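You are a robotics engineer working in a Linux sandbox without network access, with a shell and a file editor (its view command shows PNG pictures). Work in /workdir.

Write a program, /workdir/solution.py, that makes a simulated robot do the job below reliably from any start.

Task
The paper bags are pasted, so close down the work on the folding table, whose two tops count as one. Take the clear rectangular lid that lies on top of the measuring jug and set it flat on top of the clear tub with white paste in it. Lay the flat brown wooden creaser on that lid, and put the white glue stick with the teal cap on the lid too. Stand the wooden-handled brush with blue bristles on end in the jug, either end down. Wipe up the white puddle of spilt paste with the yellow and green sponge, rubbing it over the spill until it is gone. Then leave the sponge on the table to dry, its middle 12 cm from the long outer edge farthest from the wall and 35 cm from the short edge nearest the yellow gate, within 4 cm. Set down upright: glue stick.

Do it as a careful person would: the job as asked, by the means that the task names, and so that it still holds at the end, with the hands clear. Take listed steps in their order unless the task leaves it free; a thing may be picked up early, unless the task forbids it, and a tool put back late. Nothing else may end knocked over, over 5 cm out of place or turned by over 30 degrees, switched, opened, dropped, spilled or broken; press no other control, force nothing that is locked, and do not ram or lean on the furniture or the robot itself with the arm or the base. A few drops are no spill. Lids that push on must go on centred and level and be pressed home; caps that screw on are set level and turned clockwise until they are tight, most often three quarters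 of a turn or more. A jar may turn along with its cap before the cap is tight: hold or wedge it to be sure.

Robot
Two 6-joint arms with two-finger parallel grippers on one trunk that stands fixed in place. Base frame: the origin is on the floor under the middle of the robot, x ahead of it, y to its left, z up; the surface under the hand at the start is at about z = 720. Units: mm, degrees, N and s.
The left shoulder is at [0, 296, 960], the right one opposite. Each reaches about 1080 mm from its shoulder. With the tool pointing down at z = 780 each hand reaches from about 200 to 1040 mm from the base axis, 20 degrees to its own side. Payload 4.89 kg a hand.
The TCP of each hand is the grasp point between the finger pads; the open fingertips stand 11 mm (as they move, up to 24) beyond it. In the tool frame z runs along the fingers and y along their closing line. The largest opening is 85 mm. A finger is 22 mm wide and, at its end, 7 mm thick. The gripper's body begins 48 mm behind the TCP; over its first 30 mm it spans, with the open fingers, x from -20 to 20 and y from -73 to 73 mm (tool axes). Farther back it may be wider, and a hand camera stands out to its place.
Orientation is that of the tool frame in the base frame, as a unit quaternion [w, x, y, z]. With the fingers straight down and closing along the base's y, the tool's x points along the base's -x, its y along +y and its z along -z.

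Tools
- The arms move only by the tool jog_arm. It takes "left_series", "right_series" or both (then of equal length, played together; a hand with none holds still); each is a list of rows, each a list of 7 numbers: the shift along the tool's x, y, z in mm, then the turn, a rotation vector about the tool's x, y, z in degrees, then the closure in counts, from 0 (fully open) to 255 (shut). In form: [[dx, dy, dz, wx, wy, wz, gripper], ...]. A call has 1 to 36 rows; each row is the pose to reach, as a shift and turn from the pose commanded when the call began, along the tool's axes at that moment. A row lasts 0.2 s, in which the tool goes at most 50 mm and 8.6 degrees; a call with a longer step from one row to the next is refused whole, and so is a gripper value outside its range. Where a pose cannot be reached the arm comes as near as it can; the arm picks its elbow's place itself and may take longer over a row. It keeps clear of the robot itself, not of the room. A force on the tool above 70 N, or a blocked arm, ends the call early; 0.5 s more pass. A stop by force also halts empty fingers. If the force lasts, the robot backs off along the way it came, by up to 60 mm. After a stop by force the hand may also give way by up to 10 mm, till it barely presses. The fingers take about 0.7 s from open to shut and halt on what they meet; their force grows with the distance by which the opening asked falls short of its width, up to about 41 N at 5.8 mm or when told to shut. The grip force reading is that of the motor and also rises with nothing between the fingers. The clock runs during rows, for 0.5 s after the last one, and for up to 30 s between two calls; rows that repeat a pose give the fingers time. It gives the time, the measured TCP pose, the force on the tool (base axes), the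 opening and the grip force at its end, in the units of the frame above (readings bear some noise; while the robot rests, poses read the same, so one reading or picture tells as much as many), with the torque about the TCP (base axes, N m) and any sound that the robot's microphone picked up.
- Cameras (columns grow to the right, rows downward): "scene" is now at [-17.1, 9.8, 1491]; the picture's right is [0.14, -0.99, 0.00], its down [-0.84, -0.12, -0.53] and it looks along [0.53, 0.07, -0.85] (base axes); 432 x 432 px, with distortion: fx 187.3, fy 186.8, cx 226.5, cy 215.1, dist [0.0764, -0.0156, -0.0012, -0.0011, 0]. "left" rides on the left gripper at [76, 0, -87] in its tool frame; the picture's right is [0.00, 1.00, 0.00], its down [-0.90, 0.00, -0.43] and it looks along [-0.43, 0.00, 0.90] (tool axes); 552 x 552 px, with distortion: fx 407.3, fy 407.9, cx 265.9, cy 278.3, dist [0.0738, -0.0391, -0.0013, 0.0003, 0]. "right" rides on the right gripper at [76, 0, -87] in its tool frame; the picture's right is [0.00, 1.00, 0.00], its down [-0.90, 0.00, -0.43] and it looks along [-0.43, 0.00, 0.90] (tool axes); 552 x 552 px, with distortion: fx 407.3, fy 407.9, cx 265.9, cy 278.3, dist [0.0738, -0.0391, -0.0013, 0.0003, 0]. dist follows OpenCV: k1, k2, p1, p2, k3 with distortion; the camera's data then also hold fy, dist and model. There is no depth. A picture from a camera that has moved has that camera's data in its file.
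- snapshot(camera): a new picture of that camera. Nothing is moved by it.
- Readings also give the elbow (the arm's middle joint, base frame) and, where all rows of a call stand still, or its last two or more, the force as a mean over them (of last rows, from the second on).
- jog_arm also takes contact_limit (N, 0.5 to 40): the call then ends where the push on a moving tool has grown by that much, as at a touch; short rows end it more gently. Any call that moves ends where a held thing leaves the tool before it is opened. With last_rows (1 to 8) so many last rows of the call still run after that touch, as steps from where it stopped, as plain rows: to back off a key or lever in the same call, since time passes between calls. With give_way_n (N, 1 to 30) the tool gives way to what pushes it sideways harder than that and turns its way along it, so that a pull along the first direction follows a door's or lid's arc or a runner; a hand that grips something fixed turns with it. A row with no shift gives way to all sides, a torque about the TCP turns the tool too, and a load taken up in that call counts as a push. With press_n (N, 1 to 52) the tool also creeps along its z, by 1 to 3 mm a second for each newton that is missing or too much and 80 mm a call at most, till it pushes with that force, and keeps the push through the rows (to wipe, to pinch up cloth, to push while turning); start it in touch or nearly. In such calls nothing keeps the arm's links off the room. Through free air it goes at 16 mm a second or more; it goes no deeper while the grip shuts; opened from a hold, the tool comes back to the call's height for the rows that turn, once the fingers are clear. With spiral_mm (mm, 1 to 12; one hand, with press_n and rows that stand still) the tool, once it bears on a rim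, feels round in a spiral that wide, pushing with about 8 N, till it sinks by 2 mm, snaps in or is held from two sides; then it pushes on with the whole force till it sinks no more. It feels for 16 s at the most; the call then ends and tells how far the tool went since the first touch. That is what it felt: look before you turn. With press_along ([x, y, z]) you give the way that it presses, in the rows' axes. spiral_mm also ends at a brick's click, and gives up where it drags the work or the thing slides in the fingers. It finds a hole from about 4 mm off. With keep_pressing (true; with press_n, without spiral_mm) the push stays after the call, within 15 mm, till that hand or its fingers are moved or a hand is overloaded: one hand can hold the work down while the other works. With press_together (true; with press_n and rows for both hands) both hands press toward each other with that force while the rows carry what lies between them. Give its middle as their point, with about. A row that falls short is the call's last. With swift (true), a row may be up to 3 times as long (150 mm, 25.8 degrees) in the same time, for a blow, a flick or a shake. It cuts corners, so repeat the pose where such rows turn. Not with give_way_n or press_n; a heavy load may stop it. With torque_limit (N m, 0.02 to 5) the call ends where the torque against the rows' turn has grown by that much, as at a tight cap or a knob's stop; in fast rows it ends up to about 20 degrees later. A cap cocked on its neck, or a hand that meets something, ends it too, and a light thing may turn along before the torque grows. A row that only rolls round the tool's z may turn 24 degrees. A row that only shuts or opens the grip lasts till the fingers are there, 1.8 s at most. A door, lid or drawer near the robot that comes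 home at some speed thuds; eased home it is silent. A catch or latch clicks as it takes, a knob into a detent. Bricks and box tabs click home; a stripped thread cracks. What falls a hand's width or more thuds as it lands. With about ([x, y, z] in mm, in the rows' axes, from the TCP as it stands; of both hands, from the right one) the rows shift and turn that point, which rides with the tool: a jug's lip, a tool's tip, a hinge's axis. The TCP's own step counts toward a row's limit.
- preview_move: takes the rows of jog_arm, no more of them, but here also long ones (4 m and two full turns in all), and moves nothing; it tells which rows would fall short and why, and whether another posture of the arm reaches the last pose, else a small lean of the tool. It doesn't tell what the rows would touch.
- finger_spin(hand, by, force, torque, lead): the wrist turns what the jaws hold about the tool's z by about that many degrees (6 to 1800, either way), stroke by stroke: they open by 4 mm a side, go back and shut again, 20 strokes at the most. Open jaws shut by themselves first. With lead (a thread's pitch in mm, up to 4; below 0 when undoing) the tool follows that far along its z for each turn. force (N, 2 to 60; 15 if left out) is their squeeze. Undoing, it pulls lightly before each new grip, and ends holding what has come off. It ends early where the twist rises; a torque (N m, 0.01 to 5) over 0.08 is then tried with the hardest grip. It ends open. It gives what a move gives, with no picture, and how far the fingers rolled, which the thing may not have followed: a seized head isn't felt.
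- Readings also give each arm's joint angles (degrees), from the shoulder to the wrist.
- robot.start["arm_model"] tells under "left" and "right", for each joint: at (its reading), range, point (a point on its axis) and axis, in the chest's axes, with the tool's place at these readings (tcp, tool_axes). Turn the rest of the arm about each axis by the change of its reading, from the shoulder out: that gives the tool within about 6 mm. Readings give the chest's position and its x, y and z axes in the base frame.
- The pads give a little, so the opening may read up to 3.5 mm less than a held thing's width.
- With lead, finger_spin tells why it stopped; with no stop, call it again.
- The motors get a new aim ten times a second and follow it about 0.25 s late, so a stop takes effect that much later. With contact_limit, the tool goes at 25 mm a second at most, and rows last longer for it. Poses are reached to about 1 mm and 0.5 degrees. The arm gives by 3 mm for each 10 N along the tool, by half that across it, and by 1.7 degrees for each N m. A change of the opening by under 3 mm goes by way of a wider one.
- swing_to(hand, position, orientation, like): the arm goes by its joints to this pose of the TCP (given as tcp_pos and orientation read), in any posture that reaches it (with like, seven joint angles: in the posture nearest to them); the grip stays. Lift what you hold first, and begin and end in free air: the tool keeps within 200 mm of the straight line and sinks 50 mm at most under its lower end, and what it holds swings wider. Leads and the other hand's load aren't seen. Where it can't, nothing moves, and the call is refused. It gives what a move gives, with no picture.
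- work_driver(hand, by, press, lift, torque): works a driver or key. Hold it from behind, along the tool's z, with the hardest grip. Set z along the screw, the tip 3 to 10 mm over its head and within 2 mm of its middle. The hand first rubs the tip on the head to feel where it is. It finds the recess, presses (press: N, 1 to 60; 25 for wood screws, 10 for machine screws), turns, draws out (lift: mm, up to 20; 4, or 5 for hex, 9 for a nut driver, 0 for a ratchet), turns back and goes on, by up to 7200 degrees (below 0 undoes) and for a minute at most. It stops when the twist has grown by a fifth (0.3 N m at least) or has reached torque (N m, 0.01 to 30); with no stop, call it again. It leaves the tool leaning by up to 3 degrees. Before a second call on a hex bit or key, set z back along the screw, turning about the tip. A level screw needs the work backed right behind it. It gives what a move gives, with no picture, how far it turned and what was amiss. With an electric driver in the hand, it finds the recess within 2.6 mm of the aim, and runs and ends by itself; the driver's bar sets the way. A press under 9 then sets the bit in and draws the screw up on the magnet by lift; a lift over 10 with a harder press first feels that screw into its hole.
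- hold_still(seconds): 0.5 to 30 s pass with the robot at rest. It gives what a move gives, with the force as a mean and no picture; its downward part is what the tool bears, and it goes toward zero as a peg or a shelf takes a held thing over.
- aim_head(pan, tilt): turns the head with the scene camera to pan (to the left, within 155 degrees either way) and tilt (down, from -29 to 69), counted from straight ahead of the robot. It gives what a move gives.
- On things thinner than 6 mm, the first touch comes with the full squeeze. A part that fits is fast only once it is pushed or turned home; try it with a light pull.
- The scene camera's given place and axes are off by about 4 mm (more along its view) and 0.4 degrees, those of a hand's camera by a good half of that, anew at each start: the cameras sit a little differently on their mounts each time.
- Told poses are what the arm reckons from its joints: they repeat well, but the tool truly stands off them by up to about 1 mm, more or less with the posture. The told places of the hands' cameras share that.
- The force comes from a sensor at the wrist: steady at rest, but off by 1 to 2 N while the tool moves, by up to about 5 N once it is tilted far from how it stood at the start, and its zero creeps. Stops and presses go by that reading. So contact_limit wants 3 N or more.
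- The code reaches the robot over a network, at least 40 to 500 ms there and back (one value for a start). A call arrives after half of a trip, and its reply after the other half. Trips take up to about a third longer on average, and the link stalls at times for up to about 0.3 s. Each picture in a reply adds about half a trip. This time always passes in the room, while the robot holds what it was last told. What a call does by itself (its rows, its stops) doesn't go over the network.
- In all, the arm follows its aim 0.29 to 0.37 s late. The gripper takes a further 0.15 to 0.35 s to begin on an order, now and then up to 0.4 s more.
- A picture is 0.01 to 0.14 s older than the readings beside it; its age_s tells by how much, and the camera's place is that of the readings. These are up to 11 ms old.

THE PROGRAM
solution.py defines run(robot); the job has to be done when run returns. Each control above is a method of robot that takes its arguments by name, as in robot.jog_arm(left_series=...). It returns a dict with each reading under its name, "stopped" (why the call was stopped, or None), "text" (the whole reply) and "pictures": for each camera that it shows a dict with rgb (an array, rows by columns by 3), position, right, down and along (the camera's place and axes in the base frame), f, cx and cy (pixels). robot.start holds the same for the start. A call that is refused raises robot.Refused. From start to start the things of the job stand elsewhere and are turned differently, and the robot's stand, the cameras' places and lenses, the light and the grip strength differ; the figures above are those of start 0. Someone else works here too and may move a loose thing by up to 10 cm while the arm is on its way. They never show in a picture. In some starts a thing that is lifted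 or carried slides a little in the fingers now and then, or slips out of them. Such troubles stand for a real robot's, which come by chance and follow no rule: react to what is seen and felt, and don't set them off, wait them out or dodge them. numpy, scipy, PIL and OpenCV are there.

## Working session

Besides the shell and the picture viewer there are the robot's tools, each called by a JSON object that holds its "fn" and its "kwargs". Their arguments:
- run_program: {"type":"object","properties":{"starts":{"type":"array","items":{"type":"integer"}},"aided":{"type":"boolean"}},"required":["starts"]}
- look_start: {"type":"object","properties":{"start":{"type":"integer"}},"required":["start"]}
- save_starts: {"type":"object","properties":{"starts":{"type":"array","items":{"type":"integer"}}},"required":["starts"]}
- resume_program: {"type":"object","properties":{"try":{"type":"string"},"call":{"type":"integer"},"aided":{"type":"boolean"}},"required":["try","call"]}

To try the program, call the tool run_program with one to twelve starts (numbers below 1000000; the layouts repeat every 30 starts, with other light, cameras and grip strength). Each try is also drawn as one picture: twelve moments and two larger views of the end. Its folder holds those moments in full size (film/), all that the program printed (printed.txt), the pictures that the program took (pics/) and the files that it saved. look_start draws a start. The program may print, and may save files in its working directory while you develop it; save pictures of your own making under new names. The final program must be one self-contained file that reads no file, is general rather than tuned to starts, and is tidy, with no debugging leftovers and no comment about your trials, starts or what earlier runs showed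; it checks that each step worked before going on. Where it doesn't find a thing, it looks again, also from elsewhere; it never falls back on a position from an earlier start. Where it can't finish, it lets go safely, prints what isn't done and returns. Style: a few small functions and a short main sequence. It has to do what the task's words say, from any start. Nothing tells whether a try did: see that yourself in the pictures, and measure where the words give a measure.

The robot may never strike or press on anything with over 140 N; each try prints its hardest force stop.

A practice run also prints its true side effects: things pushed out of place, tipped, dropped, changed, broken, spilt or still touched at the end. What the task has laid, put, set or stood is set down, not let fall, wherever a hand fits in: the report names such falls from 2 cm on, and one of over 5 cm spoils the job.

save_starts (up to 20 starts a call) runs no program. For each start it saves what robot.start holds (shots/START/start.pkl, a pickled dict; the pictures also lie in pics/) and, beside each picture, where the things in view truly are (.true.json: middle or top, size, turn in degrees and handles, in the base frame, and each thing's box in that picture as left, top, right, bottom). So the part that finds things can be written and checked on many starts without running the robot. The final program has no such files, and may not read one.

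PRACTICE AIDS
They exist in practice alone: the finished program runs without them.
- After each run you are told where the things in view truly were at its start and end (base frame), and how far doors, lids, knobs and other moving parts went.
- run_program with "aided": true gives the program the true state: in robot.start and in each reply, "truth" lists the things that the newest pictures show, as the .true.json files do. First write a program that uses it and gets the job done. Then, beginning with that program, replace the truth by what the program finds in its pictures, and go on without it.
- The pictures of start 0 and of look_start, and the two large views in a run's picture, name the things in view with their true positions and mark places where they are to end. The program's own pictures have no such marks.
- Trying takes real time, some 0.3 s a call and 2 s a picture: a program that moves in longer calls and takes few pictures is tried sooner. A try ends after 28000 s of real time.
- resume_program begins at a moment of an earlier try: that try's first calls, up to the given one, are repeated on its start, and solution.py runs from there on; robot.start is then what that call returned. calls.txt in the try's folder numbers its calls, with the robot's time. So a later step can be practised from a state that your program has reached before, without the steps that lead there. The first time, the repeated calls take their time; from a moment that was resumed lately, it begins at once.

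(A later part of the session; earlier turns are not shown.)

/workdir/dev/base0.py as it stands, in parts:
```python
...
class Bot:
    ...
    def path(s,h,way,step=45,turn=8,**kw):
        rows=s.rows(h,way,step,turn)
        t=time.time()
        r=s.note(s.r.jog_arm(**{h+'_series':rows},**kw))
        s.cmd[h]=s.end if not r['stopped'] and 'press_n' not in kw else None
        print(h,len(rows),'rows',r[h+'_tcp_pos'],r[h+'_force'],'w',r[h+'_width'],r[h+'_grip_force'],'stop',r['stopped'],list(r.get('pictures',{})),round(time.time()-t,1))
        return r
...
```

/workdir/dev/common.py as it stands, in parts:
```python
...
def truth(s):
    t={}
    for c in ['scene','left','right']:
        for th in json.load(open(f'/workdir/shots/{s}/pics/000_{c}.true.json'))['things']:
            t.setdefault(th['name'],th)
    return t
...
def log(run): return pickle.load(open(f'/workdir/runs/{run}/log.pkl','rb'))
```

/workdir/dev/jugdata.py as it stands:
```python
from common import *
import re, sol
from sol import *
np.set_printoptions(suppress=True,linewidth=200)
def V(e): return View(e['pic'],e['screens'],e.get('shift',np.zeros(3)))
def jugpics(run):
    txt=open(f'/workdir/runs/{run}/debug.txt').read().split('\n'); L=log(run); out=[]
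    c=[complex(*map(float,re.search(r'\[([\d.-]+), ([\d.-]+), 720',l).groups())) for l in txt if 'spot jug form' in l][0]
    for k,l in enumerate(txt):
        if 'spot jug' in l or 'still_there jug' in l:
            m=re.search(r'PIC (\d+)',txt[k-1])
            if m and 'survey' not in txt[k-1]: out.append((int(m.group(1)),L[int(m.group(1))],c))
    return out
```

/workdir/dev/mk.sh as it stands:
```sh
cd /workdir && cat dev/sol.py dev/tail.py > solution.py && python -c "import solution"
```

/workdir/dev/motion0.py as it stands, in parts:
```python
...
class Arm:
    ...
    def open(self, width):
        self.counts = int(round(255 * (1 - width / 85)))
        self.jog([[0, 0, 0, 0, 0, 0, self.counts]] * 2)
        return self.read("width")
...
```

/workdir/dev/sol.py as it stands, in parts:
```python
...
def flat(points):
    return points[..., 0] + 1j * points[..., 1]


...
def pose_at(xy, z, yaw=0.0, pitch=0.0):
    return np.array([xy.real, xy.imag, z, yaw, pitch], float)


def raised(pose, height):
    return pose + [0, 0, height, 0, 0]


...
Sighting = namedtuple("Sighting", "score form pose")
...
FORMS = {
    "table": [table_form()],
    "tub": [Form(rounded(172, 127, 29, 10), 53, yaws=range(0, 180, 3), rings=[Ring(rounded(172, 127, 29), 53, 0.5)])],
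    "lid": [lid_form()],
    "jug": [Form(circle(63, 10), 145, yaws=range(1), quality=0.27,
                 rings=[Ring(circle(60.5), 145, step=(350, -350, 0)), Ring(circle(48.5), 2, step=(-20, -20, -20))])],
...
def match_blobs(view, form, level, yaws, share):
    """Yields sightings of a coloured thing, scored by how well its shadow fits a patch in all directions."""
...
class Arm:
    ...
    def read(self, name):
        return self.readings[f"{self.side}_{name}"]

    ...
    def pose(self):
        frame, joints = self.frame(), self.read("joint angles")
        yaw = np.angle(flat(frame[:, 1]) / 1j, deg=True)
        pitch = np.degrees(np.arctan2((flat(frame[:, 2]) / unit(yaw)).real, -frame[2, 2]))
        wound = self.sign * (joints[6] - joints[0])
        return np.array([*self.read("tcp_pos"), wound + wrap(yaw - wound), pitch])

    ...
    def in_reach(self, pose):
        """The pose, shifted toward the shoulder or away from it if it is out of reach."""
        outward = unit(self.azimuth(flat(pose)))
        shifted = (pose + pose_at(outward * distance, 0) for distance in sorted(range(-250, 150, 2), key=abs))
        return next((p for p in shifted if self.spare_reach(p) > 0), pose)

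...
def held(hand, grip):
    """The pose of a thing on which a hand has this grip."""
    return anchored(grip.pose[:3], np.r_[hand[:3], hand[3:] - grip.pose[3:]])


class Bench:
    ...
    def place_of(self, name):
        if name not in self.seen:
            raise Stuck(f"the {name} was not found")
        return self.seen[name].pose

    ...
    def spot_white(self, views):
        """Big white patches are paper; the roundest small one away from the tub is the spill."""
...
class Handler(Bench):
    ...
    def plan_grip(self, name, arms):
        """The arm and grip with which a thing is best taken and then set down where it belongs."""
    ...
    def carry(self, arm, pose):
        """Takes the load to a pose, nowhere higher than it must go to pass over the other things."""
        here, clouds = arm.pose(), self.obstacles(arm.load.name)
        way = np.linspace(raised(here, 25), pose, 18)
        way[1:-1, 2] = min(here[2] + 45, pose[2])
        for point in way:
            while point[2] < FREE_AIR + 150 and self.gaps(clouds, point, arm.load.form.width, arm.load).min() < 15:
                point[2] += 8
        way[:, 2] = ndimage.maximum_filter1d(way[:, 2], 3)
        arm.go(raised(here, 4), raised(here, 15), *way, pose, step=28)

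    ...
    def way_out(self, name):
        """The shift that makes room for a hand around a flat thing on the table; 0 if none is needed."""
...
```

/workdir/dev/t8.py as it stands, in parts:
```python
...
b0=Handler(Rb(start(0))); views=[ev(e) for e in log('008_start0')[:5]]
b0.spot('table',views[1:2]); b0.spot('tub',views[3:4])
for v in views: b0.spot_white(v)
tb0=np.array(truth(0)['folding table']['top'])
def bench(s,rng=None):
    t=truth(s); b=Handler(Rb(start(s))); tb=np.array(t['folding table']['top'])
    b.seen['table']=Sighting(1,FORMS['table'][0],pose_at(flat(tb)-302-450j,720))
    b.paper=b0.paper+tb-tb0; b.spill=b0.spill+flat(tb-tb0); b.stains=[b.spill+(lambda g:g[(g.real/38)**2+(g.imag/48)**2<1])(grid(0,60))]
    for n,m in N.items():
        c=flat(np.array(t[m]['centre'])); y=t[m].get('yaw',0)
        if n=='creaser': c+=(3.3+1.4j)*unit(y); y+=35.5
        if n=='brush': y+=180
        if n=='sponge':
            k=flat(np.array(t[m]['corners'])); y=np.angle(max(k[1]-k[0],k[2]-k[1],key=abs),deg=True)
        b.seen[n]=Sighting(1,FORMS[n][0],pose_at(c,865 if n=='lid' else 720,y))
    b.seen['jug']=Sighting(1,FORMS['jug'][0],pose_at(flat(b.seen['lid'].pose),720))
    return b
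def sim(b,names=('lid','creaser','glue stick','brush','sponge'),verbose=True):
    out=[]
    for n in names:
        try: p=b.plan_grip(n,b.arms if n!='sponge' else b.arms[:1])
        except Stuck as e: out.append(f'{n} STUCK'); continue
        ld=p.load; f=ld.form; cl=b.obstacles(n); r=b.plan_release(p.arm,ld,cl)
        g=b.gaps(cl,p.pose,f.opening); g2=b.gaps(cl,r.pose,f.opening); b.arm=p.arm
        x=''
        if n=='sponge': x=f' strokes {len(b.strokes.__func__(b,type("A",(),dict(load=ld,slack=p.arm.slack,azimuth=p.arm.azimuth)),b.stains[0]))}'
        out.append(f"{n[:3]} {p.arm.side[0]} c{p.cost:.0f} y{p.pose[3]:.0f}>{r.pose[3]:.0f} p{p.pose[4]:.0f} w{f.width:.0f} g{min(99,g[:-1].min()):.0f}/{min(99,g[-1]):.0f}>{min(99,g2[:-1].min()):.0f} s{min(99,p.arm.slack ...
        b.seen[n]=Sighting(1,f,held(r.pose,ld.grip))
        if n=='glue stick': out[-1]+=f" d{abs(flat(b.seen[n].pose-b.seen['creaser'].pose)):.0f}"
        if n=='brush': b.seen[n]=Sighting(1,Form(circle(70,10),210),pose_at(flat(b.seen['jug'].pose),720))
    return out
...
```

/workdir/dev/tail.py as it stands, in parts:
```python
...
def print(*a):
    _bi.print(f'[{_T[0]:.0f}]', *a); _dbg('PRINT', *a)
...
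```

```bash
cd /workdir && python - <<'E'
p='dev/sol.py'; s=open(p).read()
a='''        way = np.linspace(raised(here, 25), pose, 18)
        way[1:-1, 2] = min(here[2] + 45, pose[2])
        for point in way:
'''
b='''        way = np.linspace(raised(here, 25), pose, 18)
        way[1:-1, 2] = min(here[2] + 45, pose[2])
        for point in way:
            point[:] = arm.in_reach(point)
'''
assert a in s; open(p,'w').write(s.replace(a,b))
t=open('dev/t8.py').read()
t=t.replace("for v in views: b0.spot_white(v)","b0.spot_white(views)")
t=t.replace("b.spill=b0.spill+flat(tb-tb0); b.stains=[b.spill+","sp=flat(b0.place_of('spill')[:3]+tb-tb0); b.seen['spill']=Sighting(1,FORMS['spill'][0],pose_at(sp,720)); b.stains=[sp+")
t=t.replace("        try: p=b.plan_grip(","        if (w:=b.way_out(n)): out.append(f'SLIDE {n} {np.round(w)}'); b.seen[n]=b.seen[n]._replace(pose=b.seen[n].pose+pose_at(w,0))\n        try: p=b.plan_grip(")
t=t.replace("        b.seen[n]=Sighting(1,f,held(r.pose,ld.grip))\n","        b.seen[n]=Sighting(1,f,held(r.pose,ld.grip))\n        if n!='sponge' and f.goal.host=='table': out[-1]='ASIDE '+out[-1]; b.seen[n]=Sighting(1,FORMS[n][-1],b.seen[n].pose); continue\n")
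open('dev/t8.py','w').write(t)
E
cd dev; nproc; python t8.py 2>&1 | cut -c1-280
```

```text
2
0 lid r c993 y-113>7 p0 w2 g10/7>11 s99>99     | cre l c1340 y66>-23 p0 w67 g23/99>4 s99>99   | glu l c1240 y-32>-23 p0 w25 g99/29>54 s99>99 d85 | bru r c1305 y-148>-15 p-45 w35 g66/60>3 s23>99 | spo l c107 y-101>-60 p0 w48 g82/99>75 s99>99 strokes 96 5.4s
1 lid r c1097 y85>83 p0 w2 g8/6>11 s99>77      | cre l c1427 y-52>-7 p0 w67 g68/5>6 s99>99    | glu l c1350 y91>-22 p15 w25 g73/8>44 s97>99 d85 | bru r c970 y38>0 p-30 w17 g30/93>22 s99>28   | spo l c72 y-45>-30 p0 w48 g22/99>90 s99>99 strokes 96 4.4s
2 lid r c987 y8>88 p0 w2 g9/7>11 s99>50        | SLIDE creaser 30j                            | cre l c1392 y-15>-32 p0 w67 g17/99>10 s99>99 | glu l c1263 y0>-17 p0 w25 g82/52>54 s99>99 d85 | bru r c1073 y86>0 p-30 w17 g17/99>22 s33>99  | spo l c102 y30>-30 p0 w48 g34/99>52 s99>9
3 lid r c970 y-59>-2 p0 w2 g10/7>11 s99>39     | cre l c1397 y92>-32 p10 w67 g56/99>6 s99>62  | glu l c1315 y-20>-17 p30 w25 g29/99>43 s99>55 d85 | bru r c1176 y194>0 p-30 w17 g99/99>22 s6>99  | spo l c111 y55>-30 p0 w48 g27/99>99 s99>99 strokes 96 3.5s
4 lid r c1041 y79>74 p0 w2 g9/7>11 s99>96      | cre l c1371 y38>-16 p10 w67 g99/17>8 s99>99  | glu l c1360 y88>89 p15 w25 g99/14>46 s99>99 d85 | bru r c998 y-98>0 p-30 w17 g97/60>22 s58>99  | spo l c162 y-70>-30 p0 w48 g18/99>75 s99>99 strokes 96 5.0s
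5 lid r c996 y-63>-12 p0 w2 g9/7>11 s99>99     | cre l c1477 y-82>-42 p0 w67 g99/2>6 s99>99   | glu l c1230 y-27>33 p0 w25 g28/42>54 s99>99 d85 | bru r c1233 y-94>-15 p-45 w17 g20/0>23 s99>99 | spo l c110 y-63>0 p0 w48 g34/90>52 s99>99 strokes 96 5.2s
6 lid r c990 y-30>-79 p0 w2 g9/7>11 s99>99     | cre r c1450 y-52>11 p-20 w67 g21/99>9 s93>99 | glu l c1280 y44>-34 p0 w25 g99/30>54 s99>99 d85 | bru r c1014 y-133>-15 p-30 w17 g90/99>22 s60>99 | spo l c117 y-89>-0 p0 w48 g47/99>52 s99>99 strokes 96 5.5s
7 lid r c1062 y-79>-64 p0 w2 g9/7>11 s99>90    | cre l c1347 y-23>-4 p0 w67 g20/37>3 s99>99   | glu l c1204 y3>-4 p0 w25 g41/37>54 s99>98 d85 | bru r c999 y107>15 p-30 w17 g43/43>22 s67>99 | spo l c570 y-45>-0 p0 w48 g9/64>44 s99>99 strokes 96 6.1s
8 lid r c1061 y103>-36 p0 w2 g9/7>11 s99>65    | cre l c1316 y32>-6 p0 w67 g39/35>3 s99>99    | glu l c1255 y33>24 p0 w25 g78/22>54 s99>93 d85 | bru r c1000 y129>15 p-30 w17 g47/55>22 s99>99 | spo l c81 y-55>-30 p0 w48 g67/82>47 s99>99 strokes 96 5.0s
9 lid r c1005 y102>46 p0 w2 g9/7>11 s99>99     | cre l c1336 y-88>-44 p0 w67 g44/36>6 s99>99  | glu l c1321 y-86>-29 p0 w25 g99/12>54 s99>99 d85 | bru r c993 y-102>0 p-30 w17 g71/48>22 s73>91 | spo l c199 y3>-30 p0 w48 g52/41>44 s50>50 strokes 96 4.4s
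10 lid r c991 y105>57 p0 w2 g10/7>11 s99>99     | cre l c1353 y18>-3 p10 w67 g84/24>4 s99>99   | glu l c1286 y90>-3 p0 w25 g88/10>54 s99>99 d85 | bru r c1004 y119>0 p-30 w17 g85/66>22 s58>57 | spo l c135 y-82>-60 p0 w48 g71/99>98 s99>50 strokes 96 3.7s
11 lid r c1052 y58>91 p0 w2 g8/6>11 s99>99      | cre l c1339 y-96>-29 p0 w67 g26/33>10 s99>99 | glu l c1245 y-5>-29 p0 w25 g28/50>54 s99>99 d85 | bru r c1064 y-137>-15 p-30 w17 g18/65>22 s28>87 | spo l c132 y-77>-60 p0 w48 g84/99>98 s99>50 strokes 96 4.5s
12 lid r c1001 y88>122 p0 w2 g10/7>11 s99>99    | cre l c1317 y18>2 p0 w67 g49/96>3 s99>99     | glu l c1181 y-8>-28 p0 w25 g41/30>54 s99>62 d85 | bru r c997 y-104>-0 p-30 w17 g74/53>22 s99>99 | spo l c79 y35>-30 p0 w48 g91/99>89 s99>99 strokes 96 3.9s
13 lid r c1027 y90>90 p0 w2 g9/7>11 s99>99      | cre l c1334 y26>-0 p0 w67 g82/17>6 s99>99    | glu l c1322 y6>-90 p0 w25 g99/6>54 s36>81 d85 | bru r c1126 y-126>0 p-30 w17 g77/41>12 s21>99 | spo l c91 y-4>-30 p0 w48 g45/99>66 s99>99 strokes 96 5.1s
14 lid r c1013 y91>48 p0 w2 g9/7>11 s99>99      | cre l c1334 y-21>-12 p0 w67 g44/57>3 s99>74  | glu l c1523 y87>-27 p15 w25 g99/1>48 s98>99 d85 | bru r c1036 y-132>-15 p-30 w17 g99/77>22 s19>99 | spo l c131 y-20>-30 p0 w48 g87/99>23 s99>50 strokes 96 3.9s
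15 lid r c1048 y112>104 p0 w2 g9/7>11 s99>99    | cre l c1328 y-64>-16 p0 w67 g44/35>10 s99>99 | glu l c1246 y-39>-16 p0 w25 g27/93>54 s99>99 d85 | bru r c1275 y-111>0 p-45 w35 g79/65>1 s52>99 | spo l c105 y-82>-30 p0 w48 g31/99>53 s99>99 strokes 96 4.5s
16 lid r c950 y-4>22 p0 w2 g10/7>11 s99>61      | cre l c1323 y-42>-38 p0 w67 g60/52>3 s99>99  | glu l c1252 y2>-38 p0 w25 g71/43>54 s98>64 d85 | bru r c1000 y-88>-15 p-30 w17 g41/73>22 s99>99 | spo l c103 y-84>-30 p0 w48 g43/99>83 s99>99 strokes 96 4.0s
17 lid r c999 y15>77 p0 w2 g9/7>11 s99>51       | cre l c1457 y-44>-13 p0 w67 g17/9>6 s93>99   | glu l c1294 y35>-13 p15 w25 g99/19>44 s47>99 d85 | bru r c995 y85>45 p-30 w17 g29/95>22 s99>40  | spo l c117 y-53>-60 p0 w48 g30/99>88 s99>50 strokes 96 4.7s
18 lid r c997 y20>101 p0 w2 g9/7>11 s99>99      | cre l c1311 y-23>-19 p0 w67 g37/70>9 s99>99  | glu l c1244 y62>-34 p0 w25 g99/23>54 s99>99 d85 | bru r c1010 y-87>-45 p-30 w17 g22/57>21 s68>70 | spo l c121 y-57>-60 p0 w48 g36/99>47 s99>99 strokes 96 5.3s
19 lid r c1050 y81>90 p0 w2 g9/6>11 s99>99      | cre l c1325 y42>0 p0 w67 g82/78>6 s99>99     | glu l c1282 y4>-45 p15 w25 g99/17>48 s66>99 d85 | bru r c1000 y103>-0 p-30 w17 g60/99>22 s63>99 | spo l c196 y-91>-60 p0 w48 g39/60>40 s61>50 strokes 85 5.4s
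20 lid r c1015 y-62>61 p0 w2 g9/7>11 s99>99     | cre l c1324 y40>-29 p0 w67 g69/80>6 s99>99   | glu l c1220 y-36>-14 p0 w25 g99/21>54 s71>99 d85 | bru r c1143 y-73>-15 p-30 w17 g31/0>22 s99>99 | spo l c98 y3>-30 p0 w48 g59/99>25 s99>99 strokes 96 5.2s
21 lid r c986 y76>83 p0 w2 g9/7>11 s99>99       | cre l c1348 y86>-7 p0 w67 g99/21>6 s99>99    | glu l c1292 y17>-7 p0 w25 g99/20>54 s99>99 d85 | bru r c1259 y70>0 p-45 w35 g51/29>1 s99>28   | spo l c99 y-78>-60 p0 w48 g53/99>68 s99>99 strokes 96 5.0s
22 lid r c982 y-92>11 p0 w2 g10/7>11 s99>99     | cre l c1307 y-3>-19 p0 w67 g28/69>4 s99>99   | glu l c1262 y68>-19 p0 w25 g93/23>54 s99>99 d85 | bru r c1013 y148>-15 p-30 w17 g32/76>22 s99>34 | spo l c104 y29>-30 p0 w48 g64/99>41 s99>99 strokes 96 5.3s
23 lid r c993 y-57>-16 p0 w2 g9/6>11 s99>99     | cre l c1557 y112>14 p-10 w67 g99/4>4 s25>71  | glu l c1299 y12>-16 p0 w25 g99/31>54 s99>33 d85 | bru r c993 y88>-0 p-30 w17 g53/50>22 s99>99  | spo l c136 y6>-0 p0 w48 g22/99>51 s99>50 strokes 96 5.1s
24 lid r c1002 y94>76 p0 w2 g10/7>11 s99>46     | cre l c1334 y-66>-14 p0 w67 g99/27>6 s99>99  | glu l c1243 y13>16 p0 w25 g36/26>54 s49>99 d85 | bru r c1008 y-113>0 p-30 w17 g62/26>22 s70>99 | spo l c68 y-49>-30 p0 w48 g42/99>35 s99>99 strokes 96 5.5s
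25 lid r c1010 y37>16 p0 w2 g9/7>11 s99>99      | cre l c1414 y114>-14 p0 w67 g23/9>3 s99>99   | glu l c1220 y22>16 p0 w25 g99/26>54 s99>99 d85 | bru r c1020 y173>0 p-30 w17 g32/50>22 s50>72 | spo l c93 y-26>-30 p0 w48 g24/93>99 s99>99 strokes 94 5.6s
26 lid r c1006 y103>-23 p0 w2 g9/7>11 s99>99    | cre l c1307 y-6>-23 p0 w67 g54/50>8 s99>99   | glu l c1246 y-19>-8 p0 w25 g36/71>54 s99>94 d85 | bru r c1047 y64>-0 p-30 w17 g31/9>22 s99>86  | spo l c136 y-112>-60 p0 w48 g76/99>78 s99>50 strokes 96 5.1s
27 lid r c1026 y118>90 p0 w2 g9/7>11 s99>99     | cre l c1322 y-47>-30 p0 w67 g44/55>9 s99>99  | glu l c1223 y-25>15 p0 w25 g99/26>54 s99>99 d85 | bru r c1339 y2>0 p-30 w17 g14/-5>22 s99>61   | spo l c104 y-91>-60 p0 w48 g49/99>65 s99>99 strokes 96 6.4s
28 lid r c965 y-18>21 p0 w2 g9/8>11 s99>99      | cre l c1354 y40>-9 p0 w67 g99/14>6 s45>91    | glu l c1247 y-51>-54 p0 w25 g30/76>54 s99>99 d85 | bru r c978 y-16>-30 p-30 w17 g40/21>22 s99>60 | spo l c90 y-53>-30 p0 w48 g70/99>61 s99>99 strokes 96 5.0s
29 lid r c1014 y43>67 p0 w2 g10/6>11 s99>99     | cre l c1321 y41>-23 p0 w67 g53/99>6 s99>99   | glu l c1198 y-16>22 p0 w25 g87/39>54 s99>99 d85 | bru r c1265 y104>0 p-45 w35 g37/88>1 s99>99  | spo l c89 y-94>-90 p0 w48 g40/99>24 s99>99 strokes 96 4.4s
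```

```bash
cd /workdir/dev && cat > t33.py <<'E'
# brush scores on all logged views: true vs false
from jugdata import *
import glob,os,re
F=FORMS['brush'][0]; res=[]
for d in sorted(glob.glob('../runs/01[69]_*')):
    run=os.path.basename(d); s=int(run.split('start')[1])%30; L=log(run); c=flat(np.array(truth(s)['paste brush']['centre']))
    txt=open(d+'/debug.txt').read(); t_in=min([int(m) for m in re.findall(r'\[(\d+)\] still_there jug',txt)])
    for i,e in enumerate(L):
        if 'approach' in e['tag']: continue
        v=V(e); t=int(e['tag'].split('s')[0])
        for lev in (720,865):
            for m in match_blobs(v,F,lev,np.arange(0,360,4.),0.85):
                true=lev==720 and t<t_in and abs(flat(m.pose)-c)<110
                if m.score>0.55: res.append((true,round(float(m.score),2),run,i,lev,t>t_in,np.round(m.pose[:2]-[c.real,c.imag]).tolist()))
print('true',sorted(r[1] for r in res if r[0])[:25])
for r in sorted([r for r in res if not r[0]],key=lambda r:-r[1])[:30]: print(r)
E
python t33.py
```

```text
true [1.61, 3.03, 3.12, 3.13, 3.16, 3.21, 3.28, 3.29, 3.31, 3.33, 3.41, 3.46, 3.46, 3.48, 3.52, 3.54, 3.54, 3.61, 3.71, 3.77, 3.78, 3.79, 3.8, 3.81, 3.84]
(np.False_, 0.83, '019_start43', 5, 720, False, [662.0, 270.0])
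(np.False_, 0.81, '019_start42', 5, 720, False, [626.0, 478.0])
(False, 0.81, '019_start47', 35, 720, True, [676.0, 246.0])
(np.False_, 0.79, '016_start35', 5, 720, False, [626.0, 409.0])
(np.False_, 0.71, '016_start59', 2, 720, False, [682.0, 297.0])
(np.False_, 0.71, '019_start46', 5, 720, False, [700.0, 139.0])
(np.False_, 0.69, '016_start56', 2, 720, False, [683.0, 376.0])
(np.False_, 0.67, '019_start47', 18, 720, False, [667.0, 252.0])
(np.False_, 0.66, '016_start51', 2, 720, False, [704.0, 415.0])
(np.False_, 0.66, '019_start47', 23, 720, False, [670.0, 251.0])
(False, 0.66, '019_start47', 34, 720, True, [669.0, 252.0])
(np.False_, 0.65, '019_start62', 5, 720, False, [711.0, 166.0])
(False, 0.64, '016_start33', 40, 720, True, [658.0, 205.0])
(np.False_, 0.64, '019_start47', 19, 720, False, [668.0, 252.0])
(np.False_, 0.59, '019_start46', 9, 720, False, [695.0, 137.0])
(np.False_, 0.57, '016_start37', 5, 720, False, [621.0, 243.0])
(np.False_, 0.57, '019_start42', 2, 720, False, [619.0, 475.0])
(np.False_, 0.57, '019_start47', 2, 720, False, [658.0, 247.0])
```

```bash
cd /workdir; ls; ls dev; wc -l dev/sol.py; sed -n 1,420p dev/sol.py
```

```text
dev
pics
runs
shots
solution.py
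start0
R.pkl
a.png
aided1.py
b.png
base0.py
common.py
exp_wipe.py
fault.py
ik.py
jugdata.py
m0.png
m12.png
m18.png
m24.png
m6.png
mk.sh
mkfault.py
mont.py
motion0.py
p1.py
p2.py
pick.py
show.py
sol.py
sol_v1.py
sol_v2.py
sol_v3.py
sol_v4.py
sol_v5.py
stains.py
t1.py
t10.py
t11.py
t12.py
t13.py
t14.py
t15.py
t16.py
t17.py
t18.py
t19.py
t2.py
t20.py
t21.py
t22.py
t23.pkl
t23.py
t24.py
t25.py
t26.pkl
t26.py
t27.py
t3.py
t30.py
t31.py
t32.py
t33.py
t4.py
t5.py
t6.py
t7.py
t8.out
t8.py
t9.py
tail.py
1088 dev/sol.py
"""Closes down the paper-bag work: lid on the tub, creaser and glue stick on the lid, brush in the jug,
spill wiped up, sponge laid out to dry.

Lengths are in mm and angles in degrees. A point in plan is a complex number x + iy. A pose is
[x, y, z, yaw, pitch]. A hand's own frame has z toward the wrist and y along the closing line, so at
yaw 0 and pitch 0 it points down, and pitch swings its fingers forward.
"""
from collections import defaultdict, namedtuple
from dataclasses import dataclass, replace
from functools import partial
from itertools import cycle, product, takewhile

import cv2
import numpy as np
from scipy import fft, ndimage, optimize
from scipy.spatial.transform import Rotation

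TABLE = 720.0
TUB_RIM = TABLE + 53
LID_FLOOR = TUB_RIM + 3.5
JUG_FLOOR = TABLE + 4
JUG_RIM = TABLE + 145
PAPER_TOP = TABLE + 130
FREE_AIR = TABLE + 255
TABLE_SIZE = 854 + 1200j
SEAM = 250
DRYING_SPOT = 120 + 350j
CAMERA = np.array([-76.0, 0.0, 87.0])
STATIONS = (470 - 320j, 620 - 320j, 660 - 50j, 470 - 50j, 480 + 250j, 700 + 280j)
DROP = 25
TRIES = 8


class Mishap(Exception):
    """Something went wrong that another try may mend."""


class Stuck(Exception):
    """Something went wrong that another try will not mend."""


# Geometry

def unit(angle):
    return np.exp(1j * np.radians(angle))


def wrap(angle, period=360):
    return (angle + period / 2) % period - period / 2


def flat(points):
    return points[..., 0] + 1j * points[..., 1]


def solid(xy, z):
    xy, z = np.broadcast_arrays(xy, z)
    return np.stack([xy.real, xy.imag, z], -1)


def pose_at(xy, z, yaw=0.0, pitch=0.0):
    return np.array([xy.real, xy.imag, z, yaw, pitch], float)


def raised(pose, height):
    return pose + [0, 0, height, 0, 0]


def axes(pose):
    a, b = unit(pose[3:])
    return np.array([[a.real * b.real, -a.imag, -a.real * b.imag],
                     [a.imag * b.real, a.real, -a.imag * b.imag],
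                     [b.imag, 0, b.real]])


def placed(pose, points):
    """Takes points from the frame of a pose into the base frame."""
    return pose[:3] + np.asarray(points) @ axes(pose).T


def anchored(point, target):
    """The pose, turned like the target, whose own point lies at the target."""
    return np.r_[placed(target, -np.asarray(point)), target[3:]]


def within(pose, xy):
    """Takes points in plan into the frame of a level pose."""
    return (xy - flat(pose)) / unit(pose[3])


def alike(a, b):
    """Whether two hand poses bring the fingers to the same place."""
    return np.linalg.norm(np.r_[(a - b)[:3], wrap((a - b)[3:], 180)]) < 9


def stepped(start, poses, step):
    """The poses along straight lines from a start through given ones, in steps that fit a row."""
    path = [start]
    for pose in poses:
        change = pose - path[-1]
        count = np.ceil(max(np.linalg.norm(change[:3]) / step, np.hypot(*change[3:]) / 7.5, 1))
        path += list(np.linspace(path[-1], pose, int(count) + 1)[1:])
    return path[1:]


def resampled(ring, step):
    ring = np.r_[ring, ring[0]]
    run = np.r_[0, np.cumsum(abs(np.diff(ring)))]
    return np.interp(np.arange(0, run[-1], step), run, ring)


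def rounded(length, width, radius, step=2.0):
    turn = unit(np.arange(90.5, 450))
    corners = (length / 2 - radius) * np.sign(turn.real) + 1j * (width / 2 - radius) * np.sign(turn.imag)
    return resampled(corners + radius * turn, step)


def cornered(length, width, radius):
    """A rounded rectangle whose points lie four times as close in the corners as on the sides."""
    ring = rounded(length, width, radius, 1)
    in_corner = (abs(ring.real) > length / 2 - radius) & (abs(ring.imag) > width / 2 - radius)
    return ring[in_corner | (np.arange(len(ring)) % 4 == 0)]


def circle(radius, step=2.0):
    return rounded(2 * radius, 2 * radius, radius, step)


def spiral(radius):
    """Points, 7 mm apart, that wind out from the origin in four turns and back in two."""
    turns = np.linspace(0, 6, 300)
    return resampled(radius * np.interp(turns, [0, 4, 6], [0, 1, 0]) * unit(360 * turns), 7)


def spread(patch):
    return abs(patch - patch.mean()).max()


def prism(outline, *heights):
    return np.vstack([solid(outline, z) for z in heights])


def tip(opening):
    """How far the fingertips stand beyond the TCP."""
    return np.sqrt(57.15 ** 2 - (opening / 2 - 6.4) ** 2) - 33.1


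def hand_boxes(opening):
    """Opposite corners of each finger's pad and knuckle, then of the palm, the wrist and the camera."""
    y, z = opening / 2, -tip(opening)
    finger = np.array([[[-12, y, z], [12, y + 9, z + 38]], [[-20, y, z + 38], [20, y + 30, 60]]])
    body = [[[-20, -70, 48], [20, 70, 78]], [[-45, -50, 78], [45, 50, 250]], [[-100, -25, 65], [-40, 25, 115]]]
    return np.concatenate([finger, finger * [1, -1, 1], body])


def clearance(cloud, pose, boxes):
    """How far a cloud of points keeps from boxes that ride with a pose; below 0 it reaches into them."""
    local = ((cloud - pose[:3]) @ axes(pose))[:, None]
    return (abs(local - boxes.mean(1)) - np.ptp(boxes, axis=1) / 2).max(2).min(initial=np.inf)


# The things

Goal = namedtuple("Goal", "host spots level yaws", defaults=[range(0, 360, 30)])
Grip = namedtuple("Grip", "pose cost")
Ring = namedtuple("Ring", "line height shine step", defaults=(0, None))
Sighting = namedtuple("Sighting", "score form pose")


@dataclass(eq=False)
class Form:
    """One way in which a thing can rest, in its own frame, whose origin is on what carries it."""
    outline: np.ndarray
    height: float
    levels: tuple = (TABLE,)     # heights at which it may rest
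    yaws: range = range(0, 360, 2)
    rings: tuple = ()            # a colourless thing is known by these ...
    quality: float = 0.45        # ... if they stand out this well
    hues: tuple = ()             # a coloured thing is known by these ranges of hue ...
    marks: np.ndarray = None     # ... on a body with these corners ...
    tolerance: float = 3.5       # ... that fits this closely ...
    pale: tuple = None           # ... and perhaps has a white spot here
    grips: tuple = ()
    width: float = 0.0           # between the pads while it is held
    opening: float = 85.0
    soft: bool = False
    thin: bool = False           # is taken with the fingertips down on what it lies on
    goal: Goal = None
    foot: tuple = None           # the end to stand it on, if it is to be turned up
    reverse: "Form" = None       # the same turned end for end, if either end may be down
    aside: "Form" = None         # the same taken from above, to be laid where a leaning hand gets at it


def grips(width, spots, depth, yaws, pitches, cost=0):
    """Hand poses whose pads, shut to a width, close on a spot with their lowest corner at a depth."""
    found = []
    for spot, yaw, pitch in product(spots, yaws, pitches):
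        lean = unit(pitch).imag
        tips = pose_at(spot + 12 * lean * unit(yaw), depth + 11 * abs(lean), yaw, pitch)
        found.append(Grip(anchored([0, 0, -tip(width)], tips), cost + abs(pitch - pitches[0]) * 4))
    return found


def with_aside(form, spots, depth):
    from_above = grips(form.width, spots, depth, (0, 180), (0, 20), cost=1900)
    along_front = Goal("table", 130 + 1j * np.arange(200, 900, 100), TABLE, (90, 270))
    return replace(form, aside=replace(form, grips=from_above, goal=along_front, foot=None))


def table_form():
    """The right-hand end of the front top, with its rail; the origin is 125 + 150i from the outer corner."""
    rails = [rounded(SEAM - 2 * inset, 1200 - 2 * inset, 42 - inset, 3) + 450j for inset in (0, 11)]
    return Form(None, 0, yaws=range(-12, 13), rings=[Ring(rail[rail.imag < 150], 0) for rail in rails], quality=0.4)


def lid_form():
    return Form(rounded(183, 133, 22, 10), 7, (JUG_RIM, TUB_RIM, TABLE), range(0, 180, 3),
                rings=[Ring(cornered(181.5, 132, 21), 6.5, 0.5)], quality=0.43,
                grips=grips(2.4, [65j, -65j], 3.8, (0, 180), (0,)), width=2.4, opening=26, thin=True,
                goal=Goal("tub", [0], TUB_RIM, (0, 180)))


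def creaser_form(side):
    outline = np.array([-24 + 33j, 4 + 34j, 26 + 33j, 37 + 25j, 42 + 13j,
                        38 - 1j, 28 - 15j, 13 - 24j, -10 - 33j, -26 - 35j])
    outline = outline.real + 1j * side * outline.imag
    across = grips(67, [-15 - 1j * side], 0.5, (0, 180), (0, 10, -10, 20, -20))
    return Form(outline, 9, (TABLE, LID_FLOOR), hues=[(303, 335)], marks=prism(outline * 0.96, 0, 6),
                grips=across, width=67, thin=True, goal=Goal("lid", [27, -27], LID_FLOOR))


def glue_forms():
    ring, spots = circle(11.5, 6), [54, -54, 36, -36, 54 + 25j, 54 - 25j, -54 + 25j, -54 - 25j]
    lying_cap = np.vstack([np.c_[np.full(len(ring), x), ring.real, ring.imag + 12.5] for x in (9, 47)])
    common = dict(levels=(TABLE, LID_FLOOR), hues=[(158, 190)], width=25, goal=Goal("lid", spots, LID_FLOOR))
    standing = Form(circle(12.5, 8), 97, yaws=range(1), marks=prism(ring, 58, 95),
                    grips=grips(25, [0], 59, range(0, 360, 15), (0, 15, 30)), opening=55, **common)
    lying = Form(rounded(97, 25, 1, 8), 25, marks=lying_cap, pale=(-15, 0, 20), foot=(-48.5, 0, 12.5),
                 grips=grips(25, [26], 2, (0,), (-45, -35)), opening=46, **common)
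    return [standing, with_aside(lying, [0, 28, -28], 3)]


def brush_form():
    outline = np.array([103 + 7j, -50 + 17j, -103 + 17j, -103 - 17j, -50 - 17j, 103 - 7j])
    by_handle = grips(17, [82], 1, (0,), (-30, -15, -45)) + grips(17, [66], 1, (0,), (-30, -15, -45), cost=80)
    by_ferrule = grips(35, [54], 1, (0,), (-45, -30), cost=250)
    common = dict(height=11, hues=[(95, 140), (292, 325)], thin=True, foot=(-103, 0, 5.5),
                  goal=Goal("jug", [0], JUG_FLOOR, range(0, 360, 15)))
    form = Form(outline, levels=(TABLE, JUG_RIM), marks=prism(outline, 2, 9), tolerance=8, grips=by_handle, width=17,
                opening=44, reverse=Form(-outline, grips=by_ferrule, width=35, opening=56, **common), **common)
    return with_aside(form, [20, 60], 1)


def sponge_form(width, height):
    outline, squeezed = rounded(96, width, 10, 8), 0.73 * width
    return Form(outline, height, yaws=range(0, 180, 2), hues=[(192, 288)], marks=prism(outline, 4, height),
                grips=grips(squeezed, [0], height - 22, (0, 180), (0,)), width=squeezed, soft=True,
                goal=Goal("table", [DRYING_SPOT], TABLE))


FORMS = {
    "table": [table_form()],
    "tub": [Form(rounded(172, 127, 29, 10), 53, yaws=range(0, 180, 3), rings=[Ring(rounded(172, 127, 29), 53, 0.5)])],
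    "lid": [lid_form()],
    "jug": [Form(circle(63, 10), 145, yaws=range(1), quality=0.27,
                 rings=[Ring(circle(60.5), 145, step=(350, -350, 0)), Ring(circle(48.5), 2, step=(-20, -20, -20))])],
    "creaser": [creaser_form(1), creaser_form(-1)],
    "glue stick": glue_forms(),
    "brush": [brush_form()],
    "sponge": [sponge_form(66, 35), sponge_form(36, 65)],
    "spill": [Form(circle(45, 10), 1)],
}


def cloud(sighting):
    """Points that fill the room a thing takes up, down to the table."""
    ring = resampled(sighting.form.outline, 12)
    top = placed(sighting.pose, solid(np.r_[ring, ring[::2] / 2, 0], sighting.form.height))
    points = np.vstack([top - [0, 0, depth] for depth in range(0, 225, 25)])
    return points[points[:, 2] > TABLE]


# Seeing

class View:
    """A picture from a hand's camera, tied to the room."""

    def __init__(self, picture, screens, shift):
        self.eye = picture["position"] + shift
        self.axes = np.array([picture[key] for key in ("right", "down", "along")], float)
        self.lens = np.array([[picture["f"], 0, picture["cx"]], [0, picture["fy"], picture["cy"]], [0, 0, 1]])
        self.distortion = np.asarray(picture["dist"], float)
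        self.tone = np.log(cv2.GaussianBlur(picture["rgb"].astype(np.float32), (0, 0), 0.6) + 8)
        red, green, blue = np.moveaxis(self.tone, 2, 0)
        tint, lit = red - green + 1j * (blue - green), green >= np.median(green)
        tint -= np.median(tint.real[lit]) + 1j * np.median(tint.imag[lit])
        self.hue = np.where((abs(tint) > 0.19) & (green > 3.3), np.angle(tint, deg=True) % 360, 0)
        hidden = np.pad(np.zeros(np.subtract(green.shape, 2), np.uint8), 1, constant_values=1)
        for corners in screens:
            cv2.fillConvexPoly(hidden, cv2.convexHull(self.pixels(corners).astype(np.int32)), 1)
        self.tone[hidden > 0] = np.nan
        self.cut = ndimage.binary_dilation(hidden, iterations=4)

    def pixels(self, points):
        local = (points - self.eye) @ self.axes.T
        x, y = np.moveaxis(np.clip(local[..., :2] / np.maximum(local[..., 2:], 1e-3), -1.2, 1.2), -1, 0)
        k1, k2, p1, p2, k3 = self.distortion
        r = np.minimum(x * x + y * y, 1.3)
        gain = 1 + r * (k1 + r * (k2 + r * k3))
        bent = [x * gain + 2 * p1 * x * y + p2 * (r + 2 * x * x), y * gain + p1 * (r + 2 * y * y) + 2 * p2 * x * y]
        return (np.stack(bent, -1) * np.diag(self.lens)[:2] + self.lens[:2, 2]).astype(np.float32)

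    def cast(self, pixels, z):
        """Where the rays through pixels meet a level."""
        straight = cv2.undistortPoints(np.asarray(pixels, float).reshape(-1, 1, 2), self.lens, self.distortion)[:, 0]
        rays = np.c_[straight, np.ones(len(straight))] @ self.axes
        return flat(self.eye) + flat(rays) * (z - self.eye[2]) / np.minimum(rays[:, 2], -0.05)

    def tones(self, xy, z):
        """Log colours of a 2-D array of points on a level; NaN where they are out of sight."""
        return cv2.remap(self.tone, self.pixels(solid(xy, z)), None, cv2.INTER_LINEAR, borderValue=(np.nan,) * 3)

    def blobs(self, hues):
        """The borders of the patches that have these hues, as pixels."""
        mask = np.any([(self.hue > low) & (self.hue < high) for low, high in hues], 0)
        mask = ndimage.binary_opening(ndimage.binary_closing(mask, iterations=2))
        borders = cv2.findContours(mask.astype(np.uint8), cv2.RETR_EXTERNAL, cv2.CHAIN_APPROX_NONE)[0]
        return [border[:, 0] for border in borders if len(border) > 40]


def grid(centre, half, step=1):
    steps = np.arange(-half, half, step)
    return centre + steps[:, None] + 1j * steps


def line_field(tones, shine):
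    """For each point, how clearly a line runs through it (0 to 1), at twice the angle of its normal."""
    tones = cv2.GaussianBlur(tones, (0, 0), 0.8)
    field, power = 0, 1
    for channel in (tones.mean(2) / 0.01, (tones[..., 2] - tones[..., 0]) / 0.006):
        dx, dy = np.nan_to_num(np.gradient(channel))
        field, power = field + (dx + 1j * dy) ** 2, power + dx ** 2 + dy ** 2
    edge = ndimage.gaussian_filter(field, 1) / ndimage.gaussian_filter(power, 1)
    xx, xy, yy = [ndimage.gaussian_filter(tones[..., 2], 1.3, (2 - k, k), truncate=3) for k in range(3)]
    ridge = np.nan_to_num((yy - xx - 2j * xy) * (xx + yy < 0) / 0.01)
    field = (1 - shine) * edge + shine * ridge / np.sqrt(1 + abs(ridge) ** 2)
    return np.where(np.isnan(tones[..., 0]), np.nan, field)


def step_field(tones, mix):
    """For each point, how clearly a mix of the colours takes a faint step there (0 to 1), and which way is up."""
    dx, dy = np.gradient(cv2.GaussianBlur(tones @ np.float32(mix), (0, 0), 1.8))
    return (dx + 1j * dy) * (2 / (1 + dx ** 2 + dy ** 2))


def ring_layer(view, ring, points, level):
    """The field in which a ring shows, its line, and what the field should be along that line."""
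    tones, normals = view.tones(points, level + ring.height), -1j * np.exp(1j * np.angle(np.gradient(ring.line)))
    if ring.step:
        return step_field(tones, ring.step), ring.line, normals
    return line_field(tones, ring.shine), ring.line, normals ** 2


def ring_votes(field, ring, normals, yaws):
    """How well a ring fits a field at every yaw and every second point."""
    spectrum = fft.fft2(ndimage.gaussian_filter(np.nan_to_num(field), 1.2)[::2, ::2].astype(np.complex64))
    votes = []
    for turn in unit(yaws):
        stamp, at = np.zeros_like(spectrum), np.round(ring * turn / 2)
        np.add.at(stamp, (at.real.astype(int), at.imag.astype(int)), normals * turn ** 2)
        votes.append(fft.ifft2(spectrum * fft.fft2(stamp).conj()).real)
    return np.array(votes)


def match_rings(view, form, level, centre, radius, yaws, share):
    """Yields sightings of a colourless thing, scored by the weaker half of its lines."""
    half = 2 * fft.next_fast_len(int(radius + max(abs(ring.line).max() for ring in form.rings)) // 2 + 4)
    layers = [ring_layer(view, ring, grid(centre, half), level) for ring in form.rings]
    votes, shifts = sum(ring_votes(*layer, yaws) for layer in layers), grid(0, half, 2)
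    best = votes.max(0) * (abs(shifts) <= radius)
    peaks = np.argwhere((best == ndimage.maximum_filter(best, 5)) & (best > 0))

    def support(fit):
        turn, size, parts = unit(fit[2]), 1 + 0.025 * np.tanh(fit[3] / 3), []
        for field, ring, normals in layers:
            at = ring * turn * size + flat(fit) + half * (1 + 1j)
            parts.append((ndimage.map_coordinates(field, [at.real, at.imag], order=1) / (normals * turn ** 2)).real)
        return np.concatenate(parts)

    for i, j in peaks[np.argsort(-best[tuple(peaks.T)])[:4]]:
        fit = np.array([shifts[i, j].real, shifts[i, j].imag, yaws[votes[:, i, j].argmax()], 0.0])
        fit = max(fit + np.array(list(product((-1.5, 0, 1.5), repeat=4))), key=lambda q: np.nansum(support(q)))
        options = dict(initial_simplex=np.vstack([fit, fit + np.eye(4)]), xatol=0.1, fatol=0.2)
        fit = optimize.minimize(lambda q: -np.nansum(support(q)), fit, method="Nelder-Mead", options=options).x
        along = support(fit)
        shown = along[~np.isnan(along)]
        if len(shown) > share * len(along):
            weaker = np.sort(ndimage.uniform_filter1d(shown, 15, mode="wrap"))[:len(shown) // 2]
            yield Sighting(weaker.clip(0).mean() / form.quality, form, pose_at(centre + flat(fit), level, fit[2]))


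def match_blobs(view, form, level, yaws, share):
    """Yields sightings of a coloured thing, scored by how well its shadow fits a patch in all directions."""
    ways, turns, eye = unit(np.arange(0, 360, 10)), unit(yaws)[:, None], flat(view.eye)
    zoom = (view.eye[2] - level) / (view.eye[2] - level - form.marks[:, 2])
    for blob in view.blobs(form.hues):
        border = view.cast(blob, level)
        extents = (border[:, None] / ways).real
        whole = ~view.cut[blob[:, 1], blob[:, 0]][extents.argmax(0)]
        if whole.mean() < share:
            continue
        centres = np.full(turns.shape, border.mean())
        for _ in range(8):
            shadow = eye + (centres + turns * flat(form.marks) - eye) * zoom
            excess = extents.max(0) - (shadow[..., None] / ways).real.max(1)
            excess = np.where(whole, excess, np.maximum(excess, 0))
            centres += 2 * (excess * ways).mean(1, keepdims=True) / zoom.mean()
        error = np.sqrt((excess ** 2).sum(1) / whole.sum())
        if form.pale:
            spot = view.tones(centres + turns * form.pale[0], level + form.pale[2])[:, 0, 2]
```

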